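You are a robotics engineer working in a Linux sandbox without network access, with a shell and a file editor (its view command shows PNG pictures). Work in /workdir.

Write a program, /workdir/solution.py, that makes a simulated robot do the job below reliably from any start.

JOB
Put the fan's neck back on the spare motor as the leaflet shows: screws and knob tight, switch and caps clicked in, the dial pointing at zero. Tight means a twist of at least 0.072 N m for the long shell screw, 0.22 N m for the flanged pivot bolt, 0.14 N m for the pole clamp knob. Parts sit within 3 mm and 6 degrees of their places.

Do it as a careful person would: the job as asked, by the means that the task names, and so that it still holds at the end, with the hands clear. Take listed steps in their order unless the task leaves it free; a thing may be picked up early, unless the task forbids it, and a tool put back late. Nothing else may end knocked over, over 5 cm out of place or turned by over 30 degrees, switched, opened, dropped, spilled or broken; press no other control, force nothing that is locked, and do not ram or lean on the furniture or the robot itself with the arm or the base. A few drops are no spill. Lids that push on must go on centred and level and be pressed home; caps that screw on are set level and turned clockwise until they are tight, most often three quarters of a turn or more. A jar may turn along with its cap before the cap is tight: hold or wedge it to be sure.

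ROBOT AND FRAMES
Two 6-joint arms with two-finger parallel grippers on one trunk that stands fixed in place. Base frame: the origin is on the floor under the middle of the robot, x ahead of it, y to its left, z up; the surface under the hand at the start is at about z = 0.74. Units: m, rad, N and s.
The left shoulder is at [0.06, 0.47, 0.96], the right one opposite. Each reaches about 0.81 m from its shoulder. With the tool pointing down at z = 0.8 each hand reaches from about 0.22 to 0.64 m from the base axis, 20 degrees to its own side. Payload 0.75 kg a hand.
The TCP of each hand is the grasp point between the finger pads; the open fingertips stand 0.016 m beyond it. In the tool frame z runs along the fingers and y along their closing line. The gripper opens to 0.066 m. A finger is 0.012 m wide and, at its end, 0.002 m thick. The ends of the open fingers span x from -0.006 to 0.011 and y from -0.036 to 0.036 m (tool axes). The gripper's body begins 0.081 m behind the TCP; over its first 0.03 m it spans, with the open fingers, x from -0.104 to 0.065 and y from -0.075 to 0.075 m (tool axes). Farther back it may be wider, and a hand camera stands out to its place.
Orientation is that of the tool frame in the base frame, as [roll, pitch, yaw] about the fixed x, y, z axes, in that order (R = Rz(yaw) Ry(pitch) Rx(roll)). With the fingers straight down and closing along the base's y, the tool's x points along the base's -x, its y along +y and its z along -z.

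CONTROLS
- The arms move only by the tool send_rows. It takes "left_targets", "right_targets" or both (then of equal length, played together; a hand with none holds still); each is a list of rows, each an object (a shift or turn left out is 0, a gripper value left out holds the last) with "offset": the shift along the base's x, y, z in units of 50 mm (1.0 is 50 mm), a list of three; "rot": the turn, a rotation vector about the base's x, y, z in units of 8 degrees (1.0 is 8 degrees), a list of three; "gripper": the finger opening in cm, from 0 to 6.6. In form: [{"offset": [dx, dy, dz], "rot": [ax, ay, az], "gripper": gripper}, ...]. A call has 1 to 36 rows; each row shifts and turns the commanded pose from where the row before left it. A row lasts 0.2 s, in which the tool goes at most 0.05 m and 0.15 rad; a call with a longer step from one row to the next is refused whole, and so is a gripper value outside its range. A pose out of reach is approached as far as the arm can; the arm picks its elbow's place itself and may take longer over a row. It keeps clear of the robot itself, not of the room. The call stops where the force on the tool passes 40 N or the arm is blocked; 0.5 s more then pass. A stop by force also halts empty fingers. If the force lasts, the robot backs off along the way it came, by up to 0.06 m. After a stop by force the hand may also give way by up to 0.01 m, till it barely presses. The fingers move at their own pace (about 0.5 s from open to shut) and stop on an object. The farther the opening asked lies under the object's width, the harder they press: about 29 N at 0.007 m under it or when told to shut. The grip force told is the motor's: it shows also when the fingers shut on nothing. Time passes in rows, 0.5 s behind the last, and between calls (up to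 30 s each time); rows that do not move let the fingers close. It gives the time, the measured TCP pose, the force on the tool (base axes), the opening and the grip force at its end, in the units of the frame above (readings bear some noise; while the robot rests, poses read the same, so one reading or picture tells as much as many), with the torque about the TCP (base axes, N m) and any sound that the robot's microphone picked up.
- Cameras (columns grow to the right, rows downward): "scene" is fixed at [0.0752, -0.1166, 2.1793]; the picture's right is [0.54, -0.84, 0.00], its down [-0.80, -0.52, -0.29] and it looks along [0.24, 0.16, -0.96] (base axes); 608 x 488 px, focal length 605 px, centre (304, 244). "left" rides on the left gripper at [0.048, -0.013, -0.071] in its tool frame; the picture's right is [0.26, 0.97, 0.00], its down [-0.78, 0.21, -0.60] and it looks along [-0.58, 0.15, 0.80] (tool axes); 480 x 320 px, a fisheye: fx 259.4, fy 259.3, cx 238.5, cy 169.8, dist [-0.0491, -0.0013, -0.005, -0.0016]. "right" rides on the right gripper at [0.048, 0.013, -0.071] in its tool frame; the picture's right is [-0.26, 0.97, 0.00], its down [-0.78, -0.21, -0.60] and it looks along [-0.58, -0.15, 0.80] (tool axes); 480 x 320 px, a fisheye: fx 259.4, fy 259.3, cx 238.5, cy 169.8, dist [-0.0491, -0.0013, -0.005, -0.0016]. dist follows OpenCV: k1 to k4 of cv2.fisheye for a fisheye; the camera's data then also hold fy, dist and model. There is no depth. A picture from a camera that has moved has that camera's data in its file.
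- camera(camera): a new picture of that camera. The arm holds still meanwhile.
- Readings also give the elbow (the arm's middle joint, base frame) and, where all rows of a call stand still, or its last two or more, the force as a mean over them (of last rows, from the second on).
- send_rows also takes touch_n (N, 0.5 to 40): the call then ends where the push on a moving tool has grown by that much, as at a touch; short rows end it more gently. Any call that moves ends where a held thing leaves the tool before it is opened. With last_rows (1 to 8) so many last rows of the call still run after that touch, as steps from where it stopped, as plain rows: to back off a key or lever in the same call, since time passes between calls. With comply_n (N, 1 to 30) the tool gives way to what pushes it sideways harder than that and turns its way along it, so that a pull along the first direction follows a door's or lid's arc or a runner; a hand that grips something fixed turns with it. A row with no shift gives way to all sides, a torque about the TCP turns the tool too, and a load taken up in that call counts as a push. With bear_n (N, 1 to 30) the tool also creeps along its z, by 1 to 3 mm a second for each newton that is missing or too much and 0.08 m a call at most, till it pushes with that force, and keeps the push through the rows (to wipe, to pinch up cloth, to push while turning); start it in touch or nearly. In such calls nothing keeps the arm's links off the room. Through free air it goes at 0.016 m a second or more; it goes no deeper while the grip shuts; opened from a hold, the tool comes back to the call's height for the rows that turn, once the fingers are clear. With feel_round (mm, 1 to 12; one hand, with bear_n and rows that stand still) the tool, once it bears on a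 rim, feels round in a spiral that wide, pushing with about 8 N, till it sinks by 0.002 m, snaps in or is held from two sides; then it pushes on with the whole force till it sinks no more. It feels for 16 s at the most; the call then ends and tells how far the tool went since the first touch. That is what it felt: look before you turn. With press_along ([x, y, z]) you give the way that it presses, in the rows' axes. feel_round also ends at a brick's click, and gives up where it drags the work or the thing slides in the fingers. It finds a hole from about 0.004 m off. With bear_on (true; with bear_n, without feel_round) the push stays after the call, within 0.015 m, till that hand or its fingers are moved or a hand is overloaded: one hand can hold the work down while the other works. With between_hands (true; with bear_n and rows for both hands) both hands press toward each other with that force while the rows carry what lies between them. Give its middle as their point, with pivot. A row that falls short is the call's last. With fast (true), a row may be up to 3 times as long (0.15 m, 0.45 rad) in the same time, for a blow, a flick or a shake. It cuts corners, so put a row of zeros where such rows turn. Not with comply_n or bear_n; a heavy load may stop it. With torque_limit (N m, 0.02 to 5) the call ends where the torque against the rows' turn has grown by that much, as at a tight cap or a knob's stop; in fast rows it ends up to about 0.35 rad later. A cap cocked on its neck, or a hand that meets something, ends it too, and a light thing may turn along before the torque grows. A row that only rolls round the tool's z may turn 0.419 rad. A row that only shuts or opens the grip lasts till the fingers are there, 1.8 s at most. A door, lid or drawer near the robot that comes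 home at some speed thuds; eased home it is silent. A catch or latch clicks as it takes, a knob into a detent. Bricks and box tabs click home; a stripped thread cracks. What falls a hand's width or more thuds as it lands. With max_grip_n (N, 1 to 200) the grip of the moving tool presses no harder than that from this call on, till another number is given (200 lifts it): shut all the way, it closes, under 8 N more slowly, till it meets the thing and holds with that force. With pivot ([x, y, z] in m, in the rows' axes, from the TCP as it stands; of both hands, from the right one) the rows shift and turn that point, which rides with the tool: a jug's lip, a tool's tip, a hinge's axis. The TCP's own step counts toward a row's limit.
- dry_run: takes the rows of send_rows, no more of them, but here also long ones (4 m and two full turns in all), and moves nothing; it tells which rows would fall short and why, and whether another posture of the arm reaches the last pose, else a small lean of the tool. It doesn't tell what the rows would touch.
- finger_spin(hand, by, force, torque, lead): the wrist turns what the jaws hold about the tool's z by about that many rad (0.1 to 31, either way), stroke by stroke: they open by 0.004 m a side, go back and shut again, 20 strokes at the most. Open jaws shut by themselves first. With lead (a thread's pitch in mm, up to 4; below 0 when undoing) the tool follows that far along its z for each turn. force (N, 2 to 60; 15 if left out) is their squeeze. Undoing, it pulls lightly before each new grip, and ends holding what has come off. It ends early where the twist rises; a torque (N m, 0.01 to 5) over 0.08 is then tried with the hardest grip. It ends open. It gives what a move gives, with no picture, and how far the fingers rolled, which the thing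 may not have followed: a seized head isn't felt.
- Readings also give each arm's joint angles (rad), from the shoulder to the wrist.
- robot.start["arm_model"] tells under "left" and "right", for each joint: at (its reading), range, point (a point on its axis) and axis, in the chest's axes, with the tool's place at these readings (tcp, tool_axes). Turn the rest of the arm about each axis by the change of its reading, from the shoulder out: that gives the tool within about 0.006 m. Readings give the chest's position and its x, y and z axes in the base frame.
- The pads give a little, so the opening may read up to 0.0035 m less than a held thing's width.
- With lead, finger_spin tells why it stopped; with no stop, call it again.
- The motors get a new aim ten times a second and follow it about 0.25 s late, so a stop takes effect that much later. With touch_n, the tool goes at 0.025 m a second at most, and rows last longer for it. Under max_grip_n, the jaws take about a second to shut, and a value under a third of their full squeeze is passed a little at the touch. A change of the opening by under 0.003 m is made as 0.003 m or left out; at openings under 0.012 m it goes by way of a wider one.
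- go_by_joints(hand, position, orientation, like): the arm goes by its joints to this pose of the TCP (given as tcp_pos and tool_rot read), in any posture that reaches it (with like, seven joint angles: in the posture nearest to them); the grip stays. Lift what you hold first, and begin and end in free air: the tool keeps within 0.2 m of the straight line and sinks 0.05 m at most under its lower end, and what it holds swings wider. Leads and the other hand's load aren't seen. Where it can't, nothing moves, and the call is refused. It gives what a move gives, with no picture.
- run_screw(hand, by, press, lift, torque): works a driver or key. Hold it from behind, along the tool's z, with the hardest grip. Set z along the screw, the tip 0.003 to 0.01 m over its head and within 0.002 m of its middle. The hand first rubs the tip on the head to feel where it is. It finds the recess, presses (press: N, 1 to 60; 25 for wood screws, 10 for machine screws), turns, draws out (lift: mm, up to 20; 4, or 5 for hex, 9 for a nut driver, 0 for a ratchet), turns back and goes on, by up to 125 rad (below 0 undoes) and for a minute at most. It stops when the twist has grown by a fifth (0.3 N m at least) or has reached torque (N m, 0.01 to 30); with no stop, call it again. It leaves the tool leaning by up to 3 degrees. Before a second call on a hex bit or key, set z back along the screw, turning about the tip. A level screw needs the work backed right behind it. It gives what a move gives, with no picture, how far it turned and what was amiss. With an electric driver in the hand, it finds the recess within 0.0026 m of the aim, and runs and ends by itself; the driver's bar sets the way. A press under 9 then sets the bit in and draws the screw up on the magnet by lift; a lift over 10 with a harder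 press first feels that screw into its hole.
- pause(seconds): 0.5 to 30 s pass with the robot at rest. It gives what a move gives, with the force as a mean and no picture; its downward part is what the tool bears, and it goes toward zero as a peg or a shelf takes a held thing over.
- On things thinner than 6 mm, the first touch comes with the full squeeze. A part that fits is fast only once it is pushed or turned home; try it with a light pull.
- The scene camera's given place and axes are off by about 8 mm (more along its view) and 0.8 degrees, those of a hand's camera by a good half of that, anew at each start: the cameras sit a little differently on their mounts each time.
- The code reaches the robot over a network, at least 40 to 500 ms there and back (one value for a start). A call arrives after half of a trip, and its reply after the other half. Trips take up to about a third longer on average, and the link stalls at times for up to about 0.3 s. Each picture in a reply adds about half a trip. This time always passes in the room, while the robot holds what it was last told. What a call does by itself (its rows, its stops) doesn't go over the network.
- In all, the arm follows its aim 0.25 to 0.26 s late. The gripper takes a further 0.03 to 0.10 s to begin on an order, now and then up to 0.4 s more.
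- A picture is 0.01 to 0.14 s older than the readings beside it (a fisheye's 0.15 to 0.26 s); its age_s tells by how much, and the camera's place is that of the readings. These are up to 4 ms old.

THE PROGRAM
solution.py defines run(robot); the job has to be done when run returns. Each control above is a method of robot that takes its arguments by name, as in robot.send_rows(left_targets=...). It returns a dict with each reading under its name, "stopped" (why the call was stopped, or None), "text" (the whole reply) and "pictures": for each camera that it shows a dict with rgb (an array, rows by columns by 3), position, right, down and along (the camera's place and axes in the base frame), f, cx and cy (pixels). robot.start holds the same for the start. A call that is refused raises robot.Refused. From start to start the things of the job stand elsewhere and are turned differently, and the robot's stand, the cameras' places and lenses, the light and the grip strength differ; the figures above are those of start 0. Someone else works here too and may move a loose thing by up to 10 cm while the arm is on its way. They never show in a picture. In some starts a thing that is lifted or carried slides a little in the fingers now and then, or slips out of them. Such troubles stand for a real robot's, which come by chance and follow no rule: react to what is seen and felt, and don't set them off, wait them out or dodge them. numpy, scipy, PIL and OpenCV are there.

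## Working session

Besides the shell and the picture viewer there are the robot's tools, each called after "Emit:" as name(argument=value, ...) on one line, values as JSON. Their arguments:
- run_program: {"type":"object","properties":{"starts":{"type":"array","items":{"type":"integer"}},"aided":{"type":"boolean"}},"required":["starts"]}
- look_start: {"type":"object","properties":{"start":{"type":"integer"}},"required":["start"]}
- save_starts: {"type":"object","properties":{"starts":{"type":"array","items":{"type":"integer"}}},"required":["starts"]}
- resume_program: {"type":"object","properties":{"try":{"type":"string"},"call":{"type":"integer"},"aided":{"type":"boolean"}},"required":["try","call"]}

Start 0 reads:
clock: 0.0
left_tcp_pos: [0.337, 0.1022, 1.0149]
left_tool_rot: [3.129, -0.012, 3.138]
left_contact_force: [-0.4, 1.0, -0.3]
left_ft_torque: [-0.02, -0.09, 0.02]
left_width: 0.066
left_finger_force: 0.0
left_joint angles: [0.923, 0.37, 0.0, 1.213, 0.002, 1.576, 0.92]
left_elbow: [0.1591, 0.3392, 1.2183]
right_tcp_pos: [0.2986, -0.1896, 1.1066]
right_tool_rot: [-3.13, -0.007, -3.138]
right_contact_force: [0.4, 0.3, -0.5]
right_ft_torque: [0.02, 0.02, 0.01]
right_width: 0.066
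right_finger_force: 0.0
right_joint angles: [0.867, 0.051, 0.0, 1.353, -0.002, 1.751, 0.862]
right_elbow: [0.1091, -0.4131, 1.257]
chest position: [0.0001, -0.0001, 0.96]
chest axes: [[1.0, 0.0004, 0.0], [-0.0004, 1.0, 0.0], [0.0, 0.0, 1.0]]
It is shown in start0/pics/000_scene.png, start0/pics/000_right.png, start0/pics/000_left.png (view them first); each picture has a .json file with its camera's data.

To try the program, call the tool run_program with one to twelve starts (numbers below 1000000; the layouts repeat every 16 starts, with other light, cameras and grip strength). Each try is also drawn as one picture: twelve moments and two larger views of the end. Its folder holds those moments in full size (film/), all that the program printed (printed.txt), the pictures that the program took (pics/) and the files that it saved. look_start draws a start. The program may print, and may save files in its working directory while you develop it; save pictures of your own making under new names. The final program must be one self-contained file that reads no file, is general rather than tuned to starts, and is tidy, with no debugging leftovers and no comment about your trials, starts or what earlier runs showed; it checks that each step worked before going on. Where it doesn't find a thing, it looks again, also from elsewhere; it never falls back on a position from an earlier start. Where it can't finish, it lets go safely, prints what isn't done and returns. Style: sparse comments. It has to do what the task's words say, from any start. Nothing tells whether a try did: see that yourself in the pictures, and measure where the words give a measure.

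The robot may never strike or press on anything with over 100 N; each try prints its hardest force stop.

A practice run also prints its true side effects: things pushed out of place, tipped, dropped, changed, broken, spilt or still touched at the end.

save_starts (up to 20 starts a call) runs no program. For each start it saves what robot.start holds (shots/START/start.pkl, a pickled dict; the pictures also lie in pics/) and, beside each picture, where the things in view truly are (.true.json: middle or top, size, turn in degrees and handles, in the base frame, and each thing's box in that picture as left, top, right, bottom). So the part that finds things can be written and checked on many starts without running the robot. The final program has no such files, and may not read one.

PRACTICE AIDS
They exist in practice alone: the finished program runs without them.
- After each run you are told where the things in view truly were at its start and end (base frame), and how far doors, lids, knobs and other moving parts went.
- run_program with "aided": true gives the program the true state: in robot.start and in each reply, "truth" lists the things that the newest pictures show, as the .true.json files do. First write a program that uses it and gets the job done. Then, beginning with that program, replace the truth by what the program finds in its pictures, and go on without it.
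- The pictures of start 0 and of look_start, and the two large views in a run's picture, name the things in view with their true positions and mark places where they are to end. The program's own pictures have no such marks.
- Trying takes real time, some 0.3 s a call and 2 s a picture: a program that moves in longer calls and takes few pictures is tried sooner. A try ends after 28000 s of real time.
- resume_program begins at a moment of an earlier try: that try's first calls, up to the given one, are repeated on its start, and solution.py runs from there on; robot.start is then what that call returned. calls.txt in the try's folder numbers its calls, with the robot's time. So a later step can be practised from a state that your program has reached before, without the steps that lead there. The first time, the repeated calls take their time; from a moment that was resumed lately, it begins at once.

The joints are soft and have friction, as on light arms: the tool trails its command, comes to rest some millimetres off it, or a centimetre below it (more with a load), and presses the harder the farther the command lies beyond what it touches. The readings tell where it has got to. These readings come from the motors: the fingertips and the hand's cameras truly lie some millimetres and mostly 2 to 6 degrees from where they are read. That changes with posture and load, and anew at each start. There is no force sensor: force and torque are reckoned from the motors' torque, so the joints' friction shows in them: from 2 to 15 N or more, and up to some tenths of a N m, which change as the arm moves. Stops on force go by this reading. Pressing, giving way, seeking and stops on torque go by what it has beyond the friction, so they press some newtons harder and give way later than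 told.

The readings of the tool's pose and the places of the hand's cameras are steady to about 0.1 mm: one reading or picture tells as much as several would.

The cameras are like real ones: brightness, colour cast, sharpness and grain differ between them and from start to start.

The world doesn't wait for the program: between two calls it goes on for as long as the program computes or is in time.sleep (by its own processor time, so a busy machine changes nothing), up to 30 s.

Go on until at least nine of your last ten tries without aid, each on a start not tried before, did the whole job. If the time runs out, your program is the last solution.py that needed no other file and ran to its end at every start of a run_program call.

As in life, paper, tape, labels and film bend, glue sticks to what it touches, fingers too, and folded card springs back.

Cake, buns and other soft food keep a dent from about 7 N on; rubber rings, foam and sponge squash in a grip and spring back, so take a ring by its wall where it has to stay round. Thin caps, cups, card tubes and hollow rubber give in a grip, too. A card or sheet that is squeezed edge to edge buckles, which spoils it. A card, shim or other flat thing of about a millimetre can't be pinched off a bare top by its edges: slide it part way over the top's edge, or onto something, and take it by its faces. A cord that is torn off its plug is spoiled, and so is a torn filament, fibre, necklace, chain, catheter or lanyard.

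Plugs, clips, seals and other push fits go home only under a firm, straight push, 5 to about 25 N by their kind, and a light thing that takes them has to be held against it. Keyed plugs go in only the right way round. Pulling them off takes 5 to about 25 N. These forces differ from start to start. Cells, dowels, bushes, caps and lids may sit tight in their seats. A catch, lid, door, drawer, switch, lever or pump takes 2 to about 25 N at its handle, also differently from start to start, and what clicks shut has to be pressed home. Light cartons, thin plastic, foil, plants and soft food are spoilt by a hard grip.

```bash
cd /workdir; ls -laR . | head -50; cat start0/pics/*.json; nproc; free -g; python3 -c "import cv2, scipy, numpy; print(cv2.__version__, scipy.__version__, numpy.__version__)"; pip list 2>/dev/null | head -100
```

```text
.:
total 16
drwxr-xr-x  4 agent agent 4096 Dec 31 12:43 .
drwxr-xr-x 22 root  root  4096 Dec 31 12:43 ..
drwxr-xr-x  2 agent agent 4096 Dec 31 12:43 pics
drwxr-xr-x  3 agent agent 4096 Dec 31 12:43 start0

./pics:
total 8
drwxr-xr-x 2 agent agent 4096 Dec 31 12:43 .
drwxr-xr-x 4 agent agent 4096 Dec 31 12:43 ..

./start0:
total 12
drwxr-xr-x 3 agent agent 4096 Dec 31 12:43 .
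drwxr-xr-x 4 agent agent 4096 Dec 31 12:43 ..
drwxr-xr-x 2 agent agent 4096 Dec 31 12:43 pics

./start0/pics:
total 992
drwxr-xr-x 2 agent agent   4096 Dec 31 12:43 .
drwxr-xr-x 3 agent agent   4096 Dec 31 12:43 ..
-rw-r--r-- 1 agent agent    274 Jan  1  1970 000_left.json
-rw-r--r-- 1 agent agent 227170 Jan  1  1970 000_left.png
-rw-r--r-- 1 agent agent    278 Jan  1  1970 000_right.json
-rw-r--r-- 1 agent agent 243015 Jan  1  1970 000_right.png
-rw-r--r-- 1 agent agent    196 Jan  1  1970 000_scene.json
-rw-r--r-- 1 agent agent 516341 Jan  1  1970 000_scene.png
{"position": [0.29, 0.0893, 1.0866], "right": [-0.2522, 0.9676, 0.0139], "down": [0.7832, 0.1956, 0.5901], "along": [0.5683, 0.1596, -0.8072], "f": 259.4, "cx": 238.5, "cy": 169.8, "fy": 259.3, "dist": [-0.0491, -0.0013, -0.005, -0.0016], "model": "fisheye", "age_s": 0.221}{"position": [0.2505, -0.1756, 1.1779], "right": [0.253, 0.9674, -0.0135], "down": [0.7805, -0.1958, 0.5937], "along": [0.5716, -0.1608, -0.8046], "f": 259.4, "cx": 238.5, "cy": 169.8, "fy": 259.3, "dist": [-0.0491, -0.0013, -0.005, -0.0016], "model": "fisheye", "age_s": 0.214}{"position": [0.0752, -0.1166, 2.1793], "right": [0.5441, -0.839, 0.0], "down": [-0.803, -0.5207, -0.2897], "along": [0.2431, 0.1576, -0.9571], "f": 605.1, "cx": 304.0, "cy": 244.0, "age_s": 0.04}2
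               total        used        free      shared  buff/cache   available
Mem:               3           0           3           0           0           3
Swap:              0           0           0
4.12.0 1.16.1 2.3.5
```

View /workdir/start0/pics/000_scene.png

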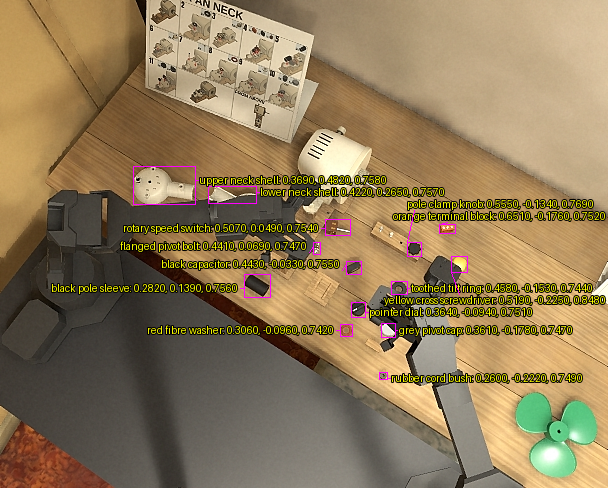

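View /workdir/start0/pics/000_right.png

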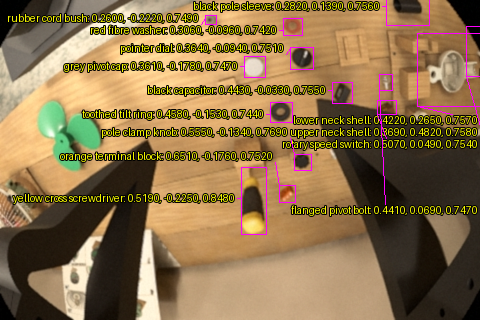

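View /workdir/start0/pics/000_left.png

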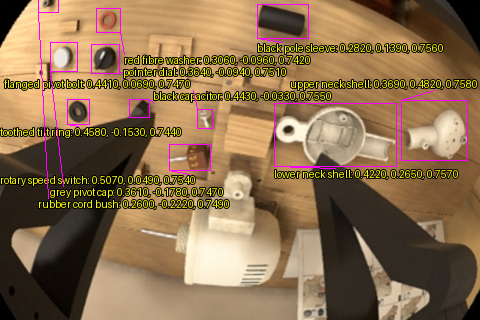

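Emit:
save_starts(starts=[0,1,2,3,4,5,6,7,8,9,10,11,12,13,14,15])

```text
shots/0: start.pkl, pics/000_scene.true.json, pics/000_right.true.json, pics/000_left.true.json
shots/1: start.pkl, pics/000_scene.true.json, pics/000_right.true.json, pics/000_left.true.json
shots/2: start.pkl, pics/000_scene.true.json, pics/000_right.true.json, pics/000_left.true.json
shots/3: start.pkl, pics/000_scene.true.json, pics/000_right.true.json, pics/000_left.true.json
shots/4: start.pkl, pics/000_scene.true.json, pics/000_right.true.json, pics/000_left.true.json
shots/5: start.pkl, pics/000_scene.true.json, pics/000_right.true.json, pics/000_left.true.json
shots/6: start.pkl, pics/000_scene.true.json, pics/000_right.true.json, pics/000_left.true.json
shots/7: start.pkl, pics/000_scene.true.json, pics/000_right.true.json, pics/000_left.true.json
shots/8: start.pkl, pics/000_scene.true.json, pics/000_right.true.json, pics/000_left.true.json
shots/9: start.pkl, pics/000_scene.true.json, pics/000_right.true.json, pics/000_left.true.json
shots/10: start.pkl, pics/000_scene.true.json, pics/000_right.true.json, pics/000_left.true.json
shots/11: start.pkl, pics/000_scene.true.json, pics/000_right.true.json, pics/000_left.true.json
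shots/12: start.pkl, pics/000_scene.true.json, pics/000_right.true.json, pics/000_left.true.json
shots/13: start.pkl, pics/000_scene.true.json, pics/000_right.true.json, pics/000_left.true.json
shots/14: start.pkl, pics/000_scene.true.json, pics/000_right.true.json, pics/000_left.true.json
shots/15: start.pkl, pics/000_scene.true.json, pics/000_right.true.json, pics/000_left.true.json
```

```bash
cd /workdir; ls -R shots | head -40; cat shots/0/pics/*scene*.true.json; python3 -c "
import pickle
d=pickle.load(open('shots/0/start.pkl','rb'))
for k,v in d.items():
    if k!='pictures': print(k,':',v)
"; python3 --version; python3 -m pip list 2>/dev/null; which gcc g++ cc; python3 -c "import torch"; python3 -c "import matplotlib"
```

```text
shots:
0
1
10
11
12
13
14
15
2
3
4
5
6
7
8
9

shots/0:
pics
start.pkl

shots/0/pics:
000_left.json
000_left.png
000_left.true.json
000_right.json
000_right.png
000_right.true.json
000_scene.json
000_scene.png
000_scene.true.json

shots/1:
pics
start.pkl

shots/1/pics:
000_left.json
000_left.png
{"time_s": 0.0, "things": [{"name": "toothed tilt ring", "centre": [0.458, -0.153, 0.744], "size": [0.037, 0.037, 0.008], "yaw": -11.0, "tilt": 0, "foot_top_z": [0.74, 0.748], "box": [391, 281, 407, 294]}, {"name": "lower neck shell", "centre": [0.422, 0.265, 0.757], "size": [0.096, 0.196, 0.034], "yaw": -178.0, "tilt": 0, "foot_top_z": [0.74, 0.774], "box": [208, 186, 256, 203]}, {"name": "black capacitor", "centre": [0.443, -0.033, 0.755], "size": [0.032, 0.014, 0.03], "yaw": 148.0, "tilt": 0, "foot_top_z": [0.74, 0.77], "box": [346, 261, 361, 274]}, {"name": "orange terminal block", "centre": [0.651, -0.176, 0.752], "size": [0.032, 0.014, 0.024], "yaw": 129.0, "tilt": 0, "foot_top_z": [0.74, 0.764], "box": [439, 224, 455, 233]}, {"name": "black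 pole sleeve", "centre": [0.282, 0.139, 0.756], "size": [0.032, 0.053, 0.032], "yaw": 0.0, "tilt": 0, "foot_top_z": [0.74, 0.772], "box": [244, 274, 270, 297]}, {"name": "upper neck shell", "centre": [0.369, 0.482, 0.758], "size": [0.096, 0.156, 0.036], "yaw": 23.0, "tilt": 0, "foot_top_z": [0.74, 0.777], "box": [133, 166, 195, 204]}, {"name": "red fibre washer", "centre": [0.306, -0.096, 0.742], "size": [0.027, 0.027, 0.004], "yaw": -71.0, "tilt": 0, "foot_top_z": [0.74, 0.744], "box": [340, 324, 352, 336]}, {"name": "rotary speed switch", "centre": [0.507, 0.049, 0.754], "size": [0.028, 0.028, 0.062], "yaw": -71.0, "tilt": 90, "foot_top_z": [0.74, 0.768], "box": [325, 219, 350, 235]}, {"name": "flanged pivot bolt", "centre": [0.441, 0.069, 0.747], "size": [0.021, 0.021, 0.03], "yaw": 49.0, "tilt": 71, "foot_top_z": [0.73, 0.763], "box": [313, 242, 320, 254]}, {"name": "grey pivot cap", "centre": [0.361, -0.178, 0.747], "size": [0.035, 0.035, 0.014], "yaw": -90.0, "tilt": 0, "foot_top_z": [0.74, 0.754], "box": [381, 323, 395, 337]}, {"name": "pointer dial", "centre": [0.364, -0.094, 0.751], "size": [0.034, 0.034, 0.023], "yaw": -29.0, "tilt": 0, "foot_top_z": [0.74, 0.763], "box": [351, 302, 365, 317]}, {"name": "rubber cord bush", "centre": [0.26, -0.222, 0.749], "size": [0.015, 0.016, 0.018], "yaw": -77.0, "tilt": 0, "foot_top_z": [0.74, 0.758], "box": [379, 372, 387, 379]}, {"name": "pole clamp knob", "centre": [0.555, -0.134, 0.769], "size": [0.032, 0.032, 0.027], "yaw": -90.0, "tilt": 0, "foot_top_z": [0.756, 0.783], "box": [407, 242, 421, 256]}, {"name": "yellow cross screwdriver", "centre": [0.519, -0.225, 0.848], "size": [0.204, 0.034, 0.031], "yaw": 83.0, "tilt": 86, "foot_top_z": [0.745, 0.951], "handles": [[0.519, -0.229, 0.904]], "box": [451, 256, 467, 272]}]}stopped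 : None
text : clock: 0.0
left_tcp_pos: [0.337, 0.1022, 1.0149]
left_tool_rot: [3.129, -0.012, 3.138]
left_contact_force: [-0.4, 1.0, -0.3]
left_ft_torque: [-0.02, -0.09, 0.02]
left_width: 0.066
left_finger_force: 0.0
left_joint angles: [0.923, 0.37, 0.0, 1.213, 0.002, 1.576, 0.92]
left_elbow: [0.1591, 0.3392, 1.2183]
right_tcp_pos: [0.2986, -0.1896, 1.1066]
right_tool_rot: [-3.13, -0.007, -3.138]
right_contact_force: [0.4, 0.3, -0.5]
right_ft_torque: [0.02, 0.02, 0.01]
right_width: 0.066
right_finger_force: 0.0
right_joint angles: [0.867, 0.051, 0.0, 1.353, -0.002, 1.751, 0.862]
right_elbow: [0.1091, -0.4131, 1.257]
chest position: [0.0001, -0.0001, 0.96]
chest axes: [[1.0, 0.0004, 0.0], [-0.0004, 1.0, 0.0], [0.0, 0.0, 1.0]]
clock : 0.0
left_tcp_pos : [0.337, 0.1022, 1.0149]
left_tool_rot : [3.129, -0.012, 3.138]
left_contact_force : [-0.4, 1.0, -0.3]
left_ft_torque : [-0.02, -0.09, 0.02]
left_width : 0.066
left_finger_force : 0.0
left_joint angles : [0.923, 0.37, 0.0, 1.213, 0.002, 1.576, 0.92]
left_elbow : [0.1591, 0.3392, 1.2183]
right_tcp_pos : [0.2986, -0.1896, 1.1066]
right_tool_rot : [-3.13, -0.007, -3.138]
right_contact_force : [0.4, 0.3, -0.5]
right_ft_torque : [0.02, 0.02, 0.01]
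right_width : 0.066
right_finger_force : 0.0
right_joint angles : [0.867, 0.051, 0.0, 1.353, -0.002, 1.751, 0.862]
right_elbow : [0.1091, -0.4131, 1.257]
chest position : [0.0001, -0.0001, 0.96]
chest axes : [[1.0, 0.0004, 0.0], [-0.0004, 1.0, 0.0], [0.0, 0.0, 1.0]]
arm_model : {'left': {'at': [0.92415, 0.36966, 0.0, 1.213, 0.00262, 1.57586, 0.91926], 'range': [[-3.05433, 3.05433], [-1.81514, 1.22173], [0.0, 0.0], [0.03491, 3.10669], [-3.05433, 3.05433], [-1.8326, 2.19911], [-3.05433, 3.05433]], 'point': [[0.06, 0.47, -0.048], [0.06, 0.47, 0.0], [0.06, 0.47, 0.0], [0.1588, 0.3392, 0.2582], [0.2793, 0.1796, 0.2559], [0.3395, 0.0998, 0.2547], [0.3382, 0.101, 0.15]], 'axis': [[0.0, 0.0, -1.0], [0.7981, 0.6026, 0.0], [0.0, 0.0, 0.0], [0.7981, 0.6026, 0.0], [-0.6025, 0.798, 0.0118], [0.798, 0.6026, -0.0026], [0.0122, -0.0119, 0.9999]], 'slides': [False, False, False, False, False, False, False], 'tcp': [0.3372, 0.1022, 0.055], 'tool_axes': [[-0.9999, 0.0039, 0.0115], [0.004, 0.9999, 0.0118], [-0.0114, 0.0119, -0.9999]]}, 'right': {'at': [0.86691, 0.05149, 0.0, 1.35263, -0.00175, 1.75126, 0.86289], 'range': [[-3.05433, 3.05433], [-1.81514, 1.22173], [0.0, 0.0], [0.03491, 3.10669], [-3.05433, 3.05433], [-1.8326, 2.19911], [-3.05433, 3.05433]], 'point': [[0.06, -0.47, -0.0481], [0.06, -0.47, 0.0], [0.06, -0.47, 0.0], [0.1085, -0.4129, 0.2965], [0.2361, -0.2625, 0.3297], [0.2999, -0.1874, 0.3463], [0.2991, -0.1886, 0.2416]], 'axis': [[0.0, 0.0, 1.0], [-0.7624, 0.6472, 0.0], [0.0, 0.0, 0.0], [-0.7624, 0.6472, 0.0], [0.6382, 0.7518, 0.166], [-0.7622, 0.6474, -0.0018], [-0.0075, -0.0116, -0.9999]], 'slides': [False, False, False, False, False, False, False], 'tcp': [0.2985, -0.1897, 0.1466], 'tool_axes': [[-1.0, -0.0029, 0.0068], [-0.003, 0.9999, -0.0116], [-0.0067, -0.0116, -0.9999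]]}}
Python 3.13.15which: no gcc in (/usr/local/sbin:/usr/local/bin:/usr/sbin:/usr/bin:/sbin:/bin)
which: no g++ in (/usr/local/sbin:/usr/local/bin:/usr/sbin:/usr/bin:/sbin:/bin)
which: no cc in (/usr/local/sbin:/usr/local/bin:/usr/sbin:/usr/bin:/sbin:/bin)
Traceback (most recent call last):
  File "<string>", line 1, in <module>
    import torch
ModuleNotFoundError: No module named 'torch'
Traceback (most recent call last):
  File "<string>", line 1, in <module>
    import matplotlib
ModuleNotFoundError: No module named 'matplotlib'
```

View /workdir/v/leaf.png

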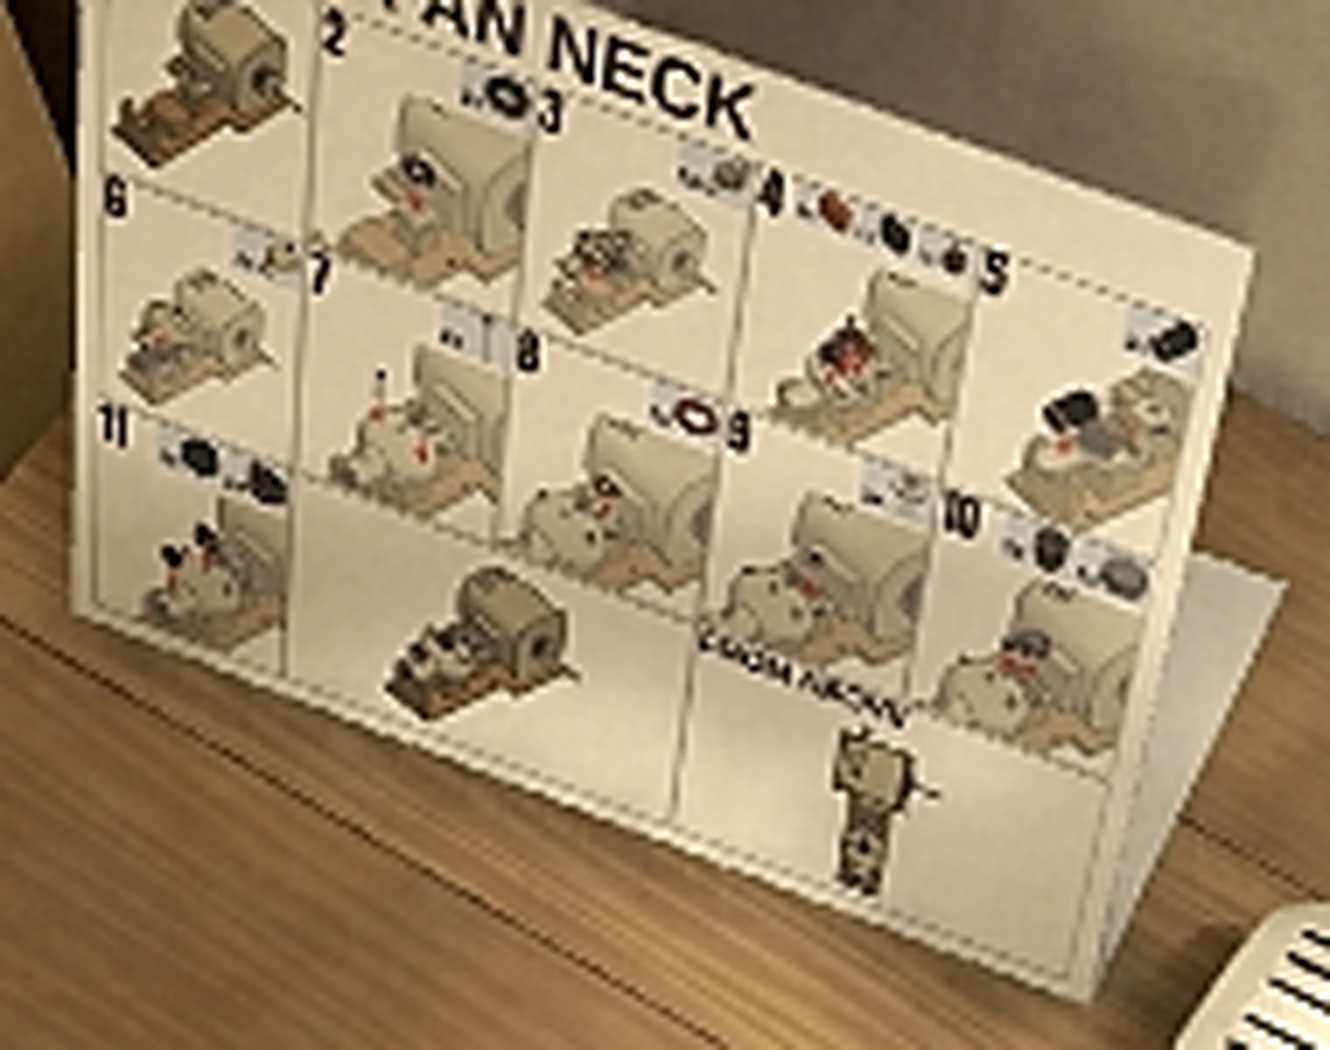

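View /workdir/v/s0.png

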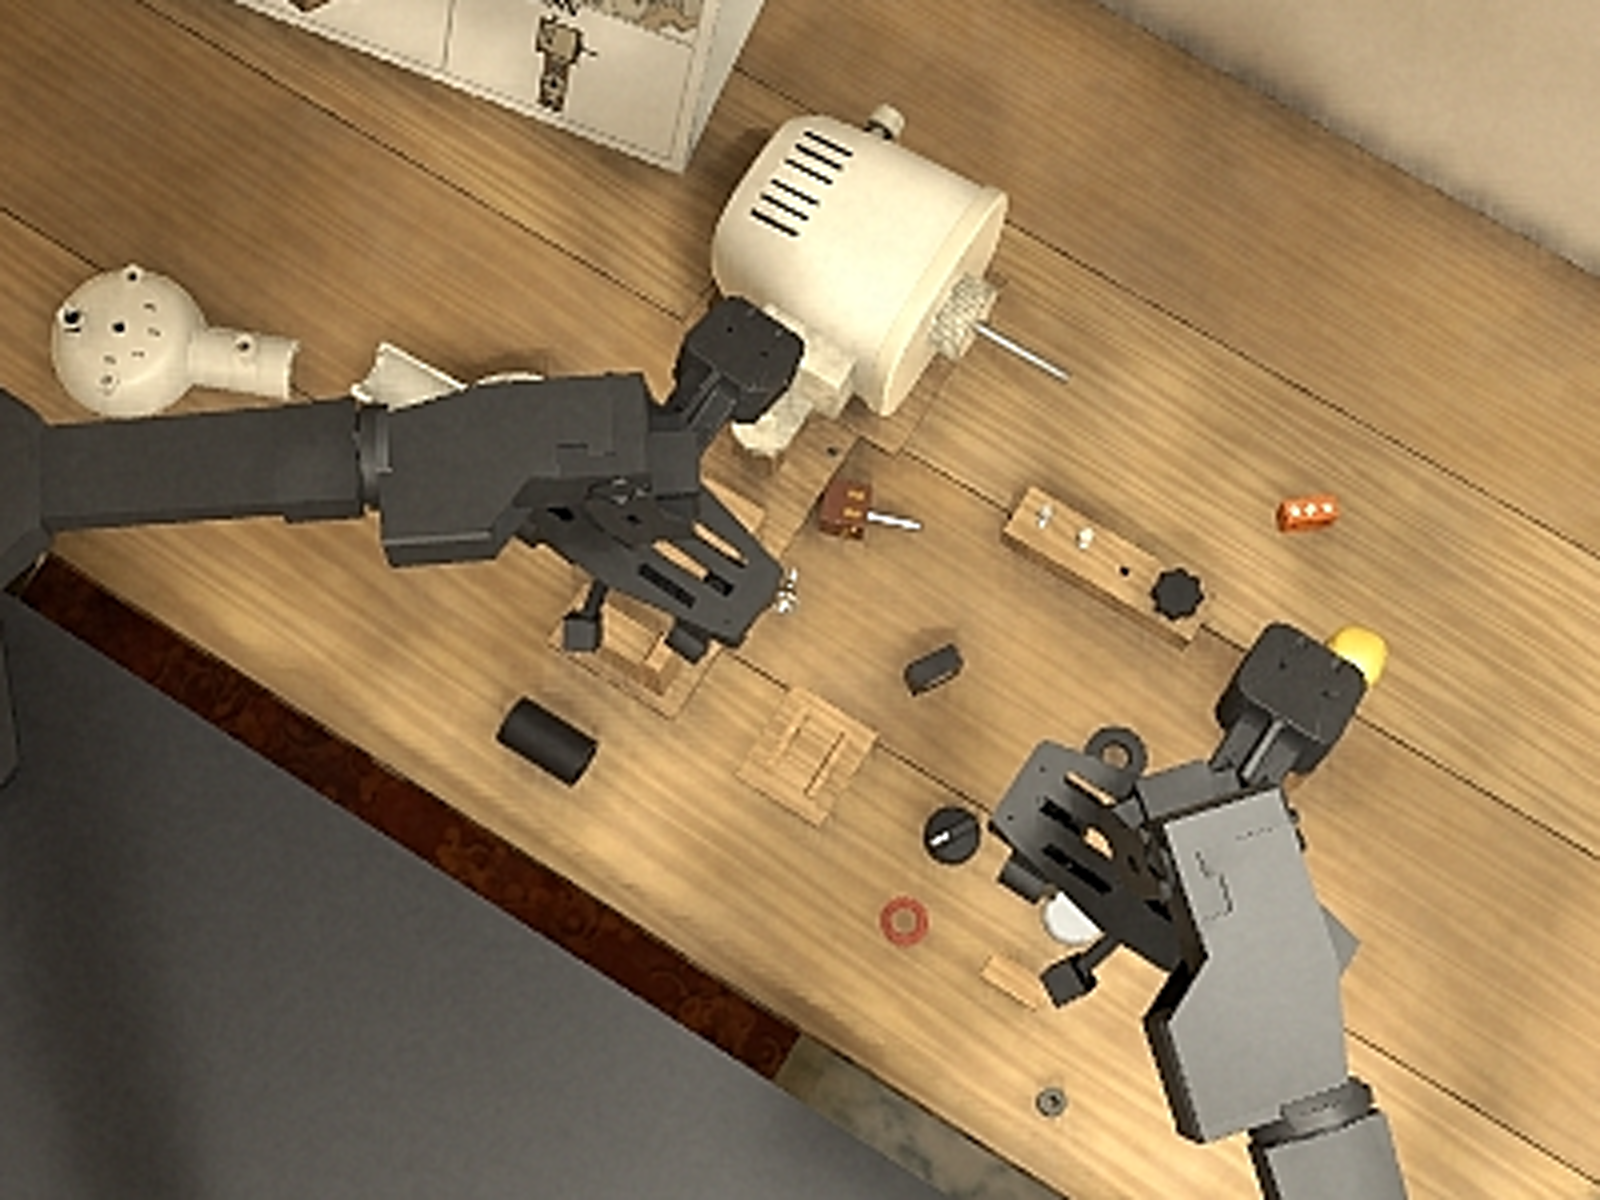

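View /workdir/v/sc0.png

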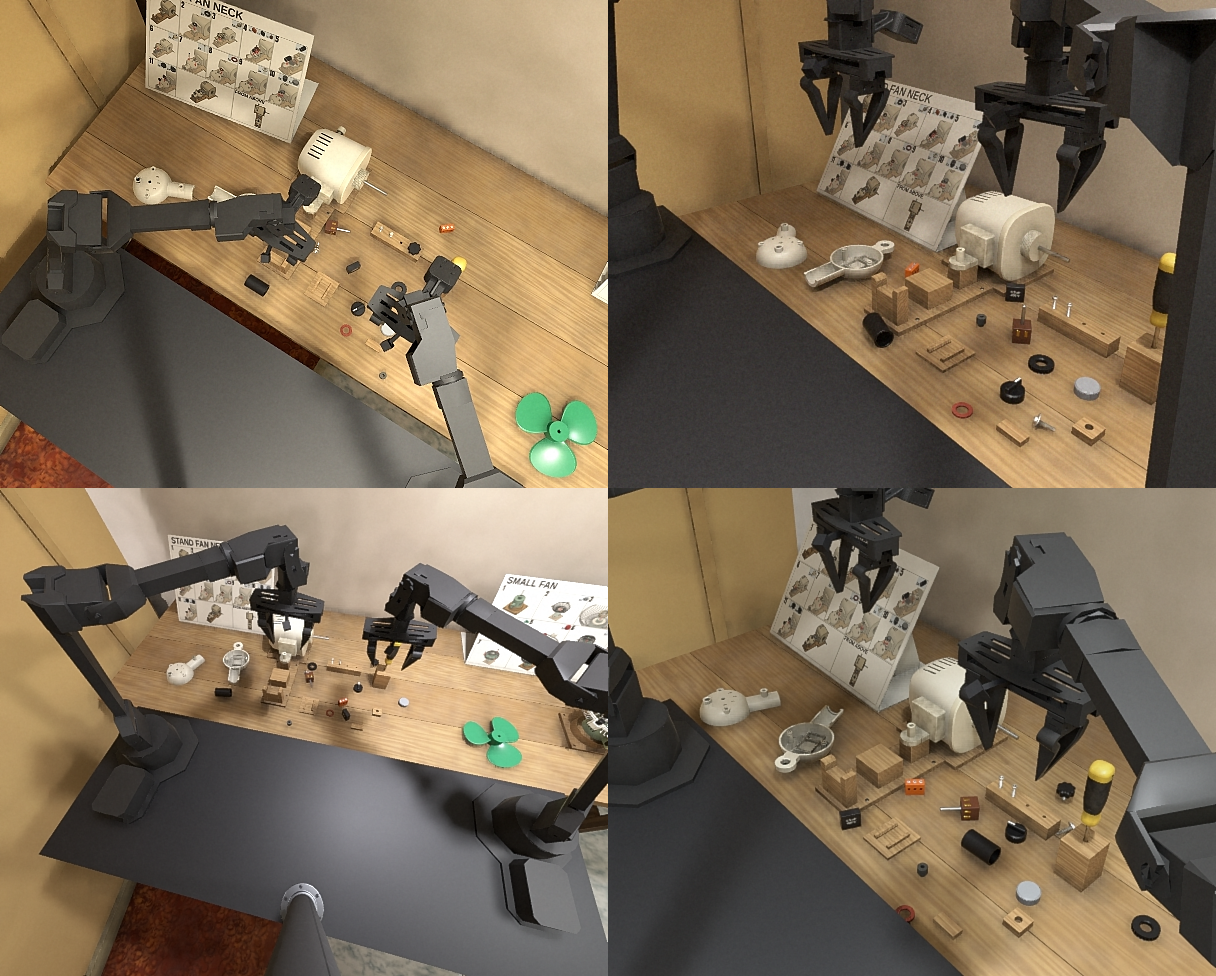

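```bash
cd /workdir; python3 -c "
import json,collections
T=collections.defaultdict(dict)
for s in range(16):
    for c in ['scene','left','right']:
        for t in json.load(open(f'shots/{s}/pics/000_{c}.true.json'))['things']:
            T[t['name']][s]=t
for n in T:
    print(n, next(iter(T[n].values()))['size'])
    for s,t in T[n].items():
        print('  ',s,t['centre'],t['yaw'],t['tilt'],t['foot_top_z'],{k:v for k,v in t.items() if k not in ('name','centre','yaw','tilt','foot_top_z','size','box')} or '')
"
```

```text
toothed tilt ring [0.037, 0.037, 0.008]
   0 [0.458, -0.153, 0.744] -11.0 0 [0.74, 0.748] 
   1 [0.448, -0.105, 0.744] -165.0 0 [0.74, 0.748] 
   2 [0.543, 0.132, 0.744] -62.0 0 [0.74, 0.748] 
   3 [0.46, -0.199, 0.744] -86.0 0 [0.74, 0.748] 
   4 [0.348, -0.101, 0.744] -146.0 0 [0.74, 0.748] 
   5 [0.304, -0.081, 0.744] 172.0 0 [0.74, 0.748] 
   6 [0.316, 0.069, 0.744] -115.0 0 [0.74, 0.748] 
   7 [0.298, 0.03, 0.744] -64.0 0 [0.74, 0.748] 
   8 [0.298, -0.193, 0.744] -39.0 0 [0.74, 0.748] 
   9 [0.367, -0.167, 0.744] 95.0 0 [0.74, 0.748] 
   10 [0.445, -0.339, 0.744] 69.0 0 [0.74, 0.748] 
   11 [0.48, -0.148, 0.744] 77.0 0 [0.74, 0.748] 
   12 [0.296, -0.024, 0.744] 44.0 0 [0.74, 0.748] 
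   13 [0.695, -0.307, 0.744] -5.0 0 [0.74, 0.748] 
   14 [0.347, -0.323, 0.744] 141.0 0 [0.74, 0.748] 
   15 [0.386, -0.28, 0.744] -112.0 0 [0.74, 0.748] 
lower neck shell [0.096, 0.196, 0.034]
   0 [0.422, 0.265, 0.757] -178.0 0 [0.74, 0.774] 
   1 [0.401, 0.296, 0.757] -85.0 0 [0.74, 0.774] 
   2 [0.484, 0.416, 0.757] -75.0 0 [0.74, 0.774] 
   3 [0.344, 0.428, 0.757] 116.0 0 [0.74, 0.774] 
   4 [0.429, 0.473, 0.757] 18.0 0 [0.74, 0.774] 
   5 [0.396, 0.304, 0.757] -92.0 0 [0.74, 0.774] 
   6 [0.373, 0.45, 0.757] 99.0 0 [0.74, 0.774] 
   7 [0.412, 0.389, 0.757] 90.0 0 [0.74, 0.774] 
   8 [0.359, 0.344, 0.757] 55.0 0 [0.74, 0.774] 
   9 [0.396, 0.461, 0.757] -82.0 0 [0.74, 0.774] 
   10 [0.355, 0.249, 0.757] 26.0 0 [0.74, 0.774] 
   11 [0.579, 0.463, 0.757] 180.0 0 [0.74, 0.774] 
   12 [0.416, 0.333, 0.757] -118.0 0 [0.74, 0.774] 
   13 [0.494, 0.167, 0.757] -82.0 0 [0.74, 0.774] 
   14 [0.423, 0.301, 0.757] 161.0 0 [0.74, 0.774] 
   15 [0.445, 0.368, 0.757] -53.0 0 [0.74, 0.774] 
black capacitor [0.032, 0.014, 0.03]
   0 [0.443, -0.033, 0.755] 148.0 0 [0.74, 0.77] 
   1 [0.558, 0.041, 0.755] 132.0 0 [0.74, 0.77] 
   2 [0.344, -0.026, 0.755] -145.0 0 [0.74, 0.77] 
   3 [0.279, 0.221, 0.755] -24.0 0 [0.74, 0.77] 
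   4 [0.301, 0.246, 0.755] -19.0 0 [0.74, 0.77] 
   5 [0.427, -0.305, 0.755] 100.0 0 [0.74, 0.77] 
   6 [0.268, 0.267, 0.755] -115.0 0 [0.74, 0.77] 
   7 [0.454, -0.03, 0.755] -50.0 0 [0.74, 0.77] 
   8 [0.509, 0.315, 0.755] -6.0 0 [0.74, 0.77] 
   9 [0.578, 0.051, 0.755] -94.0 0 [0.74, 0.77] 
   10 [0.615, -0.196, 0.755] 129.0 0 [0.74, 0.77] 
   11 [0.44, 0.468, 0.755] -3.0 0 [0.74, 0.77] 
   12 [0.49, -0.031, 0.755] -98.0 0 [0.74, 0.77] 
   13 [0.384, -0.395, 0.755] 152.0 0 [0.74, 0.77] 
   14 [0.568, 0.009, 0.755] 92.0 0 [0.74, 0.77] 
   15 [0.381, 0.058, 0.755] 163.0 0 [0.74, 0.77] 
orange terminal block [0.032, 0.014, 0.024]
   0 [0.651, -0.176, 0.752] 129.0 0 [0.74, 0.764] 
   1 [0.471, 0.212, 0.752] 23.0 0 [0.74, 0.764] 
   2 [0.395, -0.008, 0.752] 124.0 0 [0.74, 0.764] 
   3 [0.409, 0.213, 0.752] -40.0 0 [0.74, 0.764] 
   4 [0.466, -0.066, 0.752] -158.0 0 [0.74, 0.764] 
   5 [0.515, 0.048, 0.752] 177.0 0 [0.74, 0.764] 
   6 [0.455, -0.203, 0.752] 57.0 0 [0.74, 0.764] 
   7 [0.441, 0.087, 0.752] 76.0 0 [0.74, 0.764] 
   8 [0.44, -0.035, 0.752] 152.0 0 [0.74, 0.764] 
   9 [0.487, -0.168, 0.752] -123.0 0 [0.74, 0.764] 
   10 [0.478, -0.075, 0.752] 114.0 0 [0.74, 0.764] 
   11 [0.471, 0.213, 0.752] -41.0 0 [0.74, 0.764] 
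   12 [0.303, 0.2, 0.752] 54.0 0 [0.74, 0.764] 
   13 [0.328, 0.12, 0.752] 139.0 0 [0.74, 0.764] 
   14 [0.289, 0.163, 0.752] 127.0 0 [0.74, 0.764] 
   15 [0.383, -0.026, 0.752] 95.0 0 [0.74, 0.764] 
black pole sleeve [0.032, 0.053, 0.032]
   0 [0.282, 0.139, 0.756] 0.0 0 [0.74, 0.772] 
   1 [0.307, 0.102, 0.756] -17.0 33 [0.734, 0.778] 
   2 [0.338, 0.413, 0.756] 9.0 0 [0.74, 0.772] 
   3 [0.391, 0.043, 0.756] -176.0 0 [0.74, 0.772] 
   4 [0.284, 0.352, 0.756] -16.0 0 [0.74, 0.772] 
   5 [0.31, 0.212, 0.756] 105.0 0 [0.74, 0.772] 
   6 [0.525, 0.158, 0.756] -43.0 0 [0.74, 0.772] 
   7 [0.396, 0.021, 0.756] 86.0 0 [0.74, 0.772] 
   8 [0.622, 0.04, 0.756] 44.0 0 [0.74, 0.772] 
   9 [0.356, 0.361, 0.756] 87.0 0 [0.74, 0.772] 
   10 [0.635, -0.059, 0.756] 90.0 0 [0.74, 0.772] 
   11 [0.334, -0.083, 0.756] 46.0 0 [0.74, 0.772] 
   12 [0.628, 0.032, 0.756] -171.0 0 [0.74, 0.772] 
   13 [0.663, -0.205, 0.756] -48.0 0 [0.74, 0.772] 
   14 [0.448, -0.385, 0.756] 113.0 0 [0.74, 0.772] 
   15 [0.26, 0.284, 0.756] -175.0 0 [0.74, 0.772] 
upper neck shell [0.096, 0.156, 0.036]
   0 [0.369, 0.482, 0.758] 23.0 0 [0.74, 0.777] 
   1 [0.347, 0.461, 0.758] 145.0 0 [0.74, 0.777] 
   2 [0.416, 0.599, 0.758] 66.0 0 [0.74, 0.777] 
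   3 [0.313, 0.626, 0.758] 71.0 0 [0.74, 0.777] 
   4 [0.46, 0.652, 0.758] 91.0 0 [0.74, 0.777] 
   5 [0.43, 0.453, 0.758] 58.0 0 [0.74, 0.777] 
   6 [0.394, 0.613, 0.758] -6.0 0 [0.74, 0.777] 
   7 [0.439, 0.626, 0.758] -145.0 0 [0.74, 0.777] 
   8 [0.349, 0.564, 0.758] 127.0 0 [0.74, 0.777] 
   9 [0.419, 0.655, 0.758] -67.0 0 [0.74, 0.777] 
   10 [0.431, 0.461, 0.758] 110.0 0 [0.74, 0.777] 
   11 [0.424, 0.646, 0.758] 12.0 0 [0.74, 0.777] 
   12 [0.361, 0.579, 0.758] -83.0 0 [0.74, 0.777] 
   13 [0.404, 0.382, 0.758] 144.0 0 [0.74, 0.777] 
   14 [0.472, 0.559, 0.758] -120.0 0 [0.74, 0.777] 
   15 [0.329, 0.558, 0.758] 104.0 0 [0.74, 0.777] 
red fibre washer [0.027, 0.027, 0.004]
   0 [0.306, -0.096, 0.742] -71.0 0 [0.74, 0.744] 
   1 [0.292, -0.098, 0.742] -89.0 0 [0.74, 0.744] 
   2 [0.347, 0.028, 0.742] -106.0 0 [0.74, 0.744] 
   3 [0.23, 0.034, 0.742] -117.0 0 [0.74, 0.744] 
   4 [0.329, -0.028, 0.742] -75.0 0 [0.74, 0.744] 
   5 [0.322, -0.14, 0.747] -113.0 22 [0.74, 0.754] 
   6 [0.229, 0.063, 0.742] -56.0 0 [0.74, 0.744] 
   7 [0.271, -0.096, 0.742] -62.0 0 [0.74, 0.744] 
   8 [0.266, -0.04, 0.742] -85.0 0 [0.74, 0.744] 
   9 [0.328, -0.03, 0.742] -77.0 0 [0.74, 0.744] 
   10 [0.267, -0.186, 0.742] -80.0 0 [0.74, 0.744] 
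   11 [0.352, -0.013, 0.742] -76.0 0 [0.74, 0.744] 
   12 [0.38, -0.013, 0.742] -93.0 0 [0.74, 0.744] 
   13 [0.334, -0.329, 0.742] -103.0 0 [0.74, 0.744] 
   14 [0.443, -0.14, 0.742] -83.0 0 [0.74, 0.744] 
   15 [0.307, -0.085, 0.742] -62.0 0 [0.74, 0.744] 
rotary speed switch [0.028, 0.028, 0.062]
   0 [0.507, 0.049, 0.754] -71.0 90 [0.74, 0.768] 
   1 [0.479, -0.04, 0.771] -48.0 0 [0.74, 0.802] 
   2 [0.462, 0.123, 0.754] -151.0 90 [0.74, 0.768] 
   3 [0.426, 0.125, 0.754] 141.0 90 [0.74, 0.768] 
   4 [0.482, 0.164, 0.754] -4.0 90 [0.74, 0.768] 
   5 [0.474, -0.046, 0.754] 62.0 90 [0.74, 0.768] 
   6 [0.416, 0.143, 0.754] -143.0 90 [0.74, 0.768] 
   7 [0.518, 0.112, 0.754] 90.0 90 [0.74, 0.768] 
   8 [0.474, 0.119, 0.754] 52.0 90 [0.74, 0.768] 
   9 [0.438, 0.2, 0.754] 4.0 90 [0.74, 0.768] 
   10 [0.467, -0.017, 0.754] -23.0 90 [0.74, 0.768] 
   11 [0.478, 0.143, 0.754] 128.0 90 [0.74, 0.768] 
   12 [0.498, 0.118, 0.754] 153.0 90 [0.74, 0.768] 
   13 [0.484, -0.085, 0.754] -2.0 90 [0.74, 0.768] 
   14 [0.473, 0.048, 0.754] -173.0 90 [0.74, 0.768] 
   15 [0.451, 0.046, 0.754] -146.0 90 [0.74, 0.768] 
flanged pivot bolt [0.021, 0.021, 0.03]
   0 [0.441, 0.069, 0.747] 49.0 71 [0.73, 0.763] 
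   1 [0.35, -0.188, 0.747] -29.0 71 [0.73, 0.763] 
   2 [0.506, 0.143, 0.747] 95.0 71 [0.73, 0.763] 
   3 [0.525, -0.015, 0.747] -140.0 72 [0.728, 0.765] 
   4 [0.313, 0.07, 0.747] -145.0 71 [0.73, 0.763] 
   5 [0.376, 0.124, 0.757] -104.0 71 [0.742, 0.772] 
   7 [0.408, 0.101, 0.755] -7.0 180 [0.74, 0.769] 
   8 [0.317, -0.027, 0.747] 148.0 71 [0.73, 0.763] 
   9 [0.264, -0.096, 0.747] 158.0 71 [0.73, 0.763] 
   10 [0.324, -0.081, 0.747] 3.0 71 [0.73, 0.763] 
   11 [0.305, 0.044, 0.747] 63.0 71 [0.73, 0.763] 
   12 [0.321, 0.035, 0.749] -100.0 85 [0.736, 0.763] 
   13 [0.66, -0.266, 0.747] -81.0 72 [0.728, 0.765] 
   14 [0.405, -0.259, 0.747] -166.0 71 [0.73, 0.763] 
   15 [0.542, -0.093, 0.747] 16.0 72 [0.73, 0.763] 
grey pivot cap [0.035, 0.035, 0.014]
   0 [0.361, -0.178, 0.747] -90.0 0 [0.74, 0.754] 
   1 [0.451, -0.181, 0.747] 91.0 0 [0.74, 0.754] 
   2 [0.447, -0.219, 0.747] -53.0 0 [0.74, 0.754] 
   3 [0.384, -0.057, 0.747] -66.0 0 [0.74, 0.754] 
   4 [0.411, 0.038, 0.747] 62.0 0 [0.74, 0.754] 
   5 [0.399, -0.1, 0.747] -168.0 0 [0.74, 0.754] 
   6 [0.362, -0.182, 0.747] 143.0 0 [0.74, 0.754] 
   7 [0.361, -0.043, 0.747] -80.0 0 [0.74, 0.754] 
   8 [0.38, 0.023, 0.747] -152.0 0 [0.74, 0.754] 
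   9 [0.296, 0.083, 0.747] 63.0 0 [0.74, 0.754] 
   10 [0.323, -0.328, 0.747] 98.0 0 [0.74, 0.754] 
   11 [0.276, 0.044, 0.747] -110.0 0 [0.74, 0.754] 
   12 [0.442, -0.158, 0.747] -41.0 0 [0.74, 0.754] 
   13 [0.385, -0.243, 0.747] 70.0 0 [0.74, 0.754] 
   14 [0.268, -0.076, 0.747] -19.0 0 [0.74, 0.754] 
   15 [0.367, -0.108, 0.747] 79.0 0 [0.74, 0.754] 
pointer dial [0.034, 0.034, 0.023]
   0 [0.364, -0.094, 0.751] -29.0 0 [0.74, 0.763] 
   1 [0.366, -0.121, 0.751] -176.0 0 [0.74, 0.763] 
   2 [0.474, -0.054, 0.751] -176.0 0 [0.74, 0.763] 
   3 [0.46, 0.033, 0.751] -77.0 0 [0.74, 0.763] 
   4 [0.399, 0.107, 0.751] -79.0 0 [0.74, 0.763] 
   5 [0.435, -0.234, 0.751] -80.0 0 [0.74, 0.763] 
   6 [0.409, 0.031, 0.751] -112.0 0 [0.74, 0.763] 
   7 [0.458, -0.167, 0.751] 1.0 0 [0.74, 0.763] 
   8 [0.531, -0.202, 0.751] -5.0 0 [0.74, 0.763] 
   9 [0.425, 0.108, 0.751] -66.0 0 [0.74, 0.763] 
   10 [0.467, -0.172, 0.751] -6.0 0 [0.74, 0.763] 
   11 [0.473, 0.058, 0.751] 1.0 0 [0.74, 0.763] 
   12 [0.404, -0.072, 0.751] -119.0 0 [0.74, 0.763] 
   13 [0.501, -0.264, 0.751] 38.0 0 [0.74, 0.763] 
   14 [0.424, -0.085, 0.751] -84.0 0 [0.74, 0.763] 
   15 [0.428, -0.107, 0.751] -122.0 0 [0.74, 0.763] 
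rubber cord bush [0.015, 0.016, 0.018]
   0 [0.26, -0.222, 0.749] -77.0 0 [0.74, 0.758] 
   1 [0.457, 0.024, 0.749] -122.0 0 [0.74, 0.758] 
   2 [0.27, 0.153, 0.749] -150.0 0 [0.74, 0.758] 
   3 [0.297, 0.071, 0.749] 103.0 0 [0.74, 0.758] 
   4 [0.532, 0.242, 0.749] -175.0 0 [0.74, 0.758] 
   5 [0.483, -0.139, 0.749] -112.0 0 [0.74, 0.758] 
   6 [0.297, 0.158, 0.755] 26.0 0 [0.746, 0.764] 
   7 [0.289, 0.131, 0.749] -165.0 0 [0.74, 0.758] 
   8 [0.308, 0.013, 0.749] -105.0 0 [0.74, 0.758] 
   9 [0.477, 0.011, 0.749] -108.0 0 [0.74, 0.758] 
   10 [0.417, -0.097, 0.749] -174.0 0 [0.74, 0.758] 
   11 [0.347, 0.178, 0.755] -87.0 0 [0.746, 0.764] 
   12 [0.403, -0.266, 0.749] -106.0 0 [0.74, 0.758] 
   14 [0.519, 0.004, 0.749] 130.0 0 [0.74, 0.758] 
   15 [0.29, 0.117, 0.749] -1.0 0 [0.74, 0.758] 
pole clamp knob [0.032, 0.032, 0.027]
   0 [0.555, -0.134, 0.769] -90.0 0 [0.756, 0.783] 
   1 [0.592, -0.212, 0.753] -6.0 0 [0.74, 0.767] 
   2 [0.604, -0.101, 0.753] -80.0 0 [0.74, 0.767] 
   3 [0.587, 0.036, 0.753] -15.0 0 [0.74, 0.767] 
   4 [0.507, 0.113, 0.753] -10.0 0 [0.74, 0.767] 
   5 [0.632, -0.196, 0.753] 147.0 0 [0.74, 0.767] 
   6 [0.443, 0.028, 0.759] -131.0 148 [0.736, 0.782] 
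   7 [0.644, -0.033, 0.753] 115.0 0 [0.74, 0.767] 
   8 [0.497, -0.057, 0.753] 174.0 0 [0.74, 0.767] 
   9 [0.578, -0.035, 0.753] 175.0 0 [0.74, 0.767] 
   10 [0.596, -0.257, 0.753] 165.0 0 [0.74, 0.767] 
   11 [0.467, -0.021, 0.753] -137.0 180 [0.74, 0.767] 
   12 [0.638, -0.11, 0.753] -64.0 0 [0.74, 0.767] 
   13 [0.482, -0.19, 0.753] 154.0 0 [0.74, 0.767] 
   14 [0.65, -0.16, 0.753] 57.0 0 [0.74, 0.767] 
   15 [0.531, -0.16, 0.753] 46.0 0 [0.74, 0.767] 
yellow cross screwdriver [0.204, 0.034, 0.031]
   0 [0.519, -0.225, 0.848] 83.0 86 [0.745, 0.951] {'handles': [[0.519, -0.229, 0.904]]}
   1 [0.519, -0.225, 0.848] 83.0 86 [0.745, 0.951] {'handles': [[0.519, -0.229, 0.904]]}
   2 [0.519, -0.125, 0.848] 83.0 86 [0.745, 0.951] {'handles': [[0.519, -0.129, 0.904]]}
   3 [0.469, -0.075, 0.848] 83.0 86 [0.745, 0.951] {'handles': [[0.469, -0.079, 0.904]]}
   4 [0.519, -0.025, 0.848] 83.0 86 [0.745, 0.951] {'handles': [[0.519, -0.029, 0.904]]}
   5 [0.519, -0.225, 0.848] 83.0 86 [0.745, 0.951] {'handles': [[0.519, -0.229, 0.904]]}
   6 [0.469, -0.075, 0.848] 83.0 86 [0.745, 0.951] {'handles': [[0.469, -0.079, 0.904]]}
   7 [0.519, -0.125, 0.848] 83.0 86 [0.745, 0.951] {'handles': [[0.519, -0.129, 0.904]]}
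   8 [0.519, -0.125, 0.848] 83.0 86 [0.745, 0.951] {'handles': [[0.519, -0.129, 0.904]]}
   9 [0.469, -0.075, 0.848] 83.0 86 [0.745, 0.951] {'handles': [[0.469, -0.079, 0.904]]}
   10 [0.519, -0.275, 0.848] 83.0 86 [0.745, 0.951] {'handles': [[0.519, -0.279, 0.904]]}
   11 [0.519, -0.075, 0.848] 83.0 86 [0.745, 0.951] {'handles': [[0.519, -0.079, 0.904]]}
   12 [0.519, -0.175, 0.848] 83.0 86 [0.745, 0.951] {'handles': [[0.519, -0.179, 0.904]]}
   13 [0.519, -0.325, 0.848] 83.0 86 [0.745, 0.951] {'handles': [[0.519, -0.329, 0.904]]}
   14 [0.519, -0.225, 0.848] 83.0 86 [0.745, 0.951] {'handles': [[0.519, -0.229, 0.904]]}
   15 [0.469, -0.175, 0.848] 83.0 86 [0.745, 0.951] {'handles': [[0.469, -0.179, 0.904]]}
long shell screw [0.009, 0.009, 0.044]
   1 [0.555, -0.07, 0.766] -90.0 0 [0.744, 0.788] 
   3 [0.505, 0.08, 0.766] -90.0 0 [0.744, 0.788] 
   4 [0.555, 0.13, 0.766] -90.0 0 [0.744, 0.788] 
   5 [0.555, -0.07, 0.766] -90.0 0 [0.744, 0.788] 
   7 [0.555, 0.03, 0.766] -90.0 0 [0.744, 0.788] 
   9 [0.505, 0.08, 0.766] -90.0 0 [0.744, 0.788] 
   10 [0.555, -0.092, 0.766] -90.0 0 [0.744, 0.788] 
   15 [0.505, -0.02, 0.766] -90.0 0 [0.744, 0.788] 
new propeller [0.174, 0.185, 0.034]
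   8 [0.368, -0.516, 0.757] -40.0 0 [0.74, 0.774] 
   9 [0.318, -0.466, 0.757] -40.0 0 [0.74, 0.774] 
```

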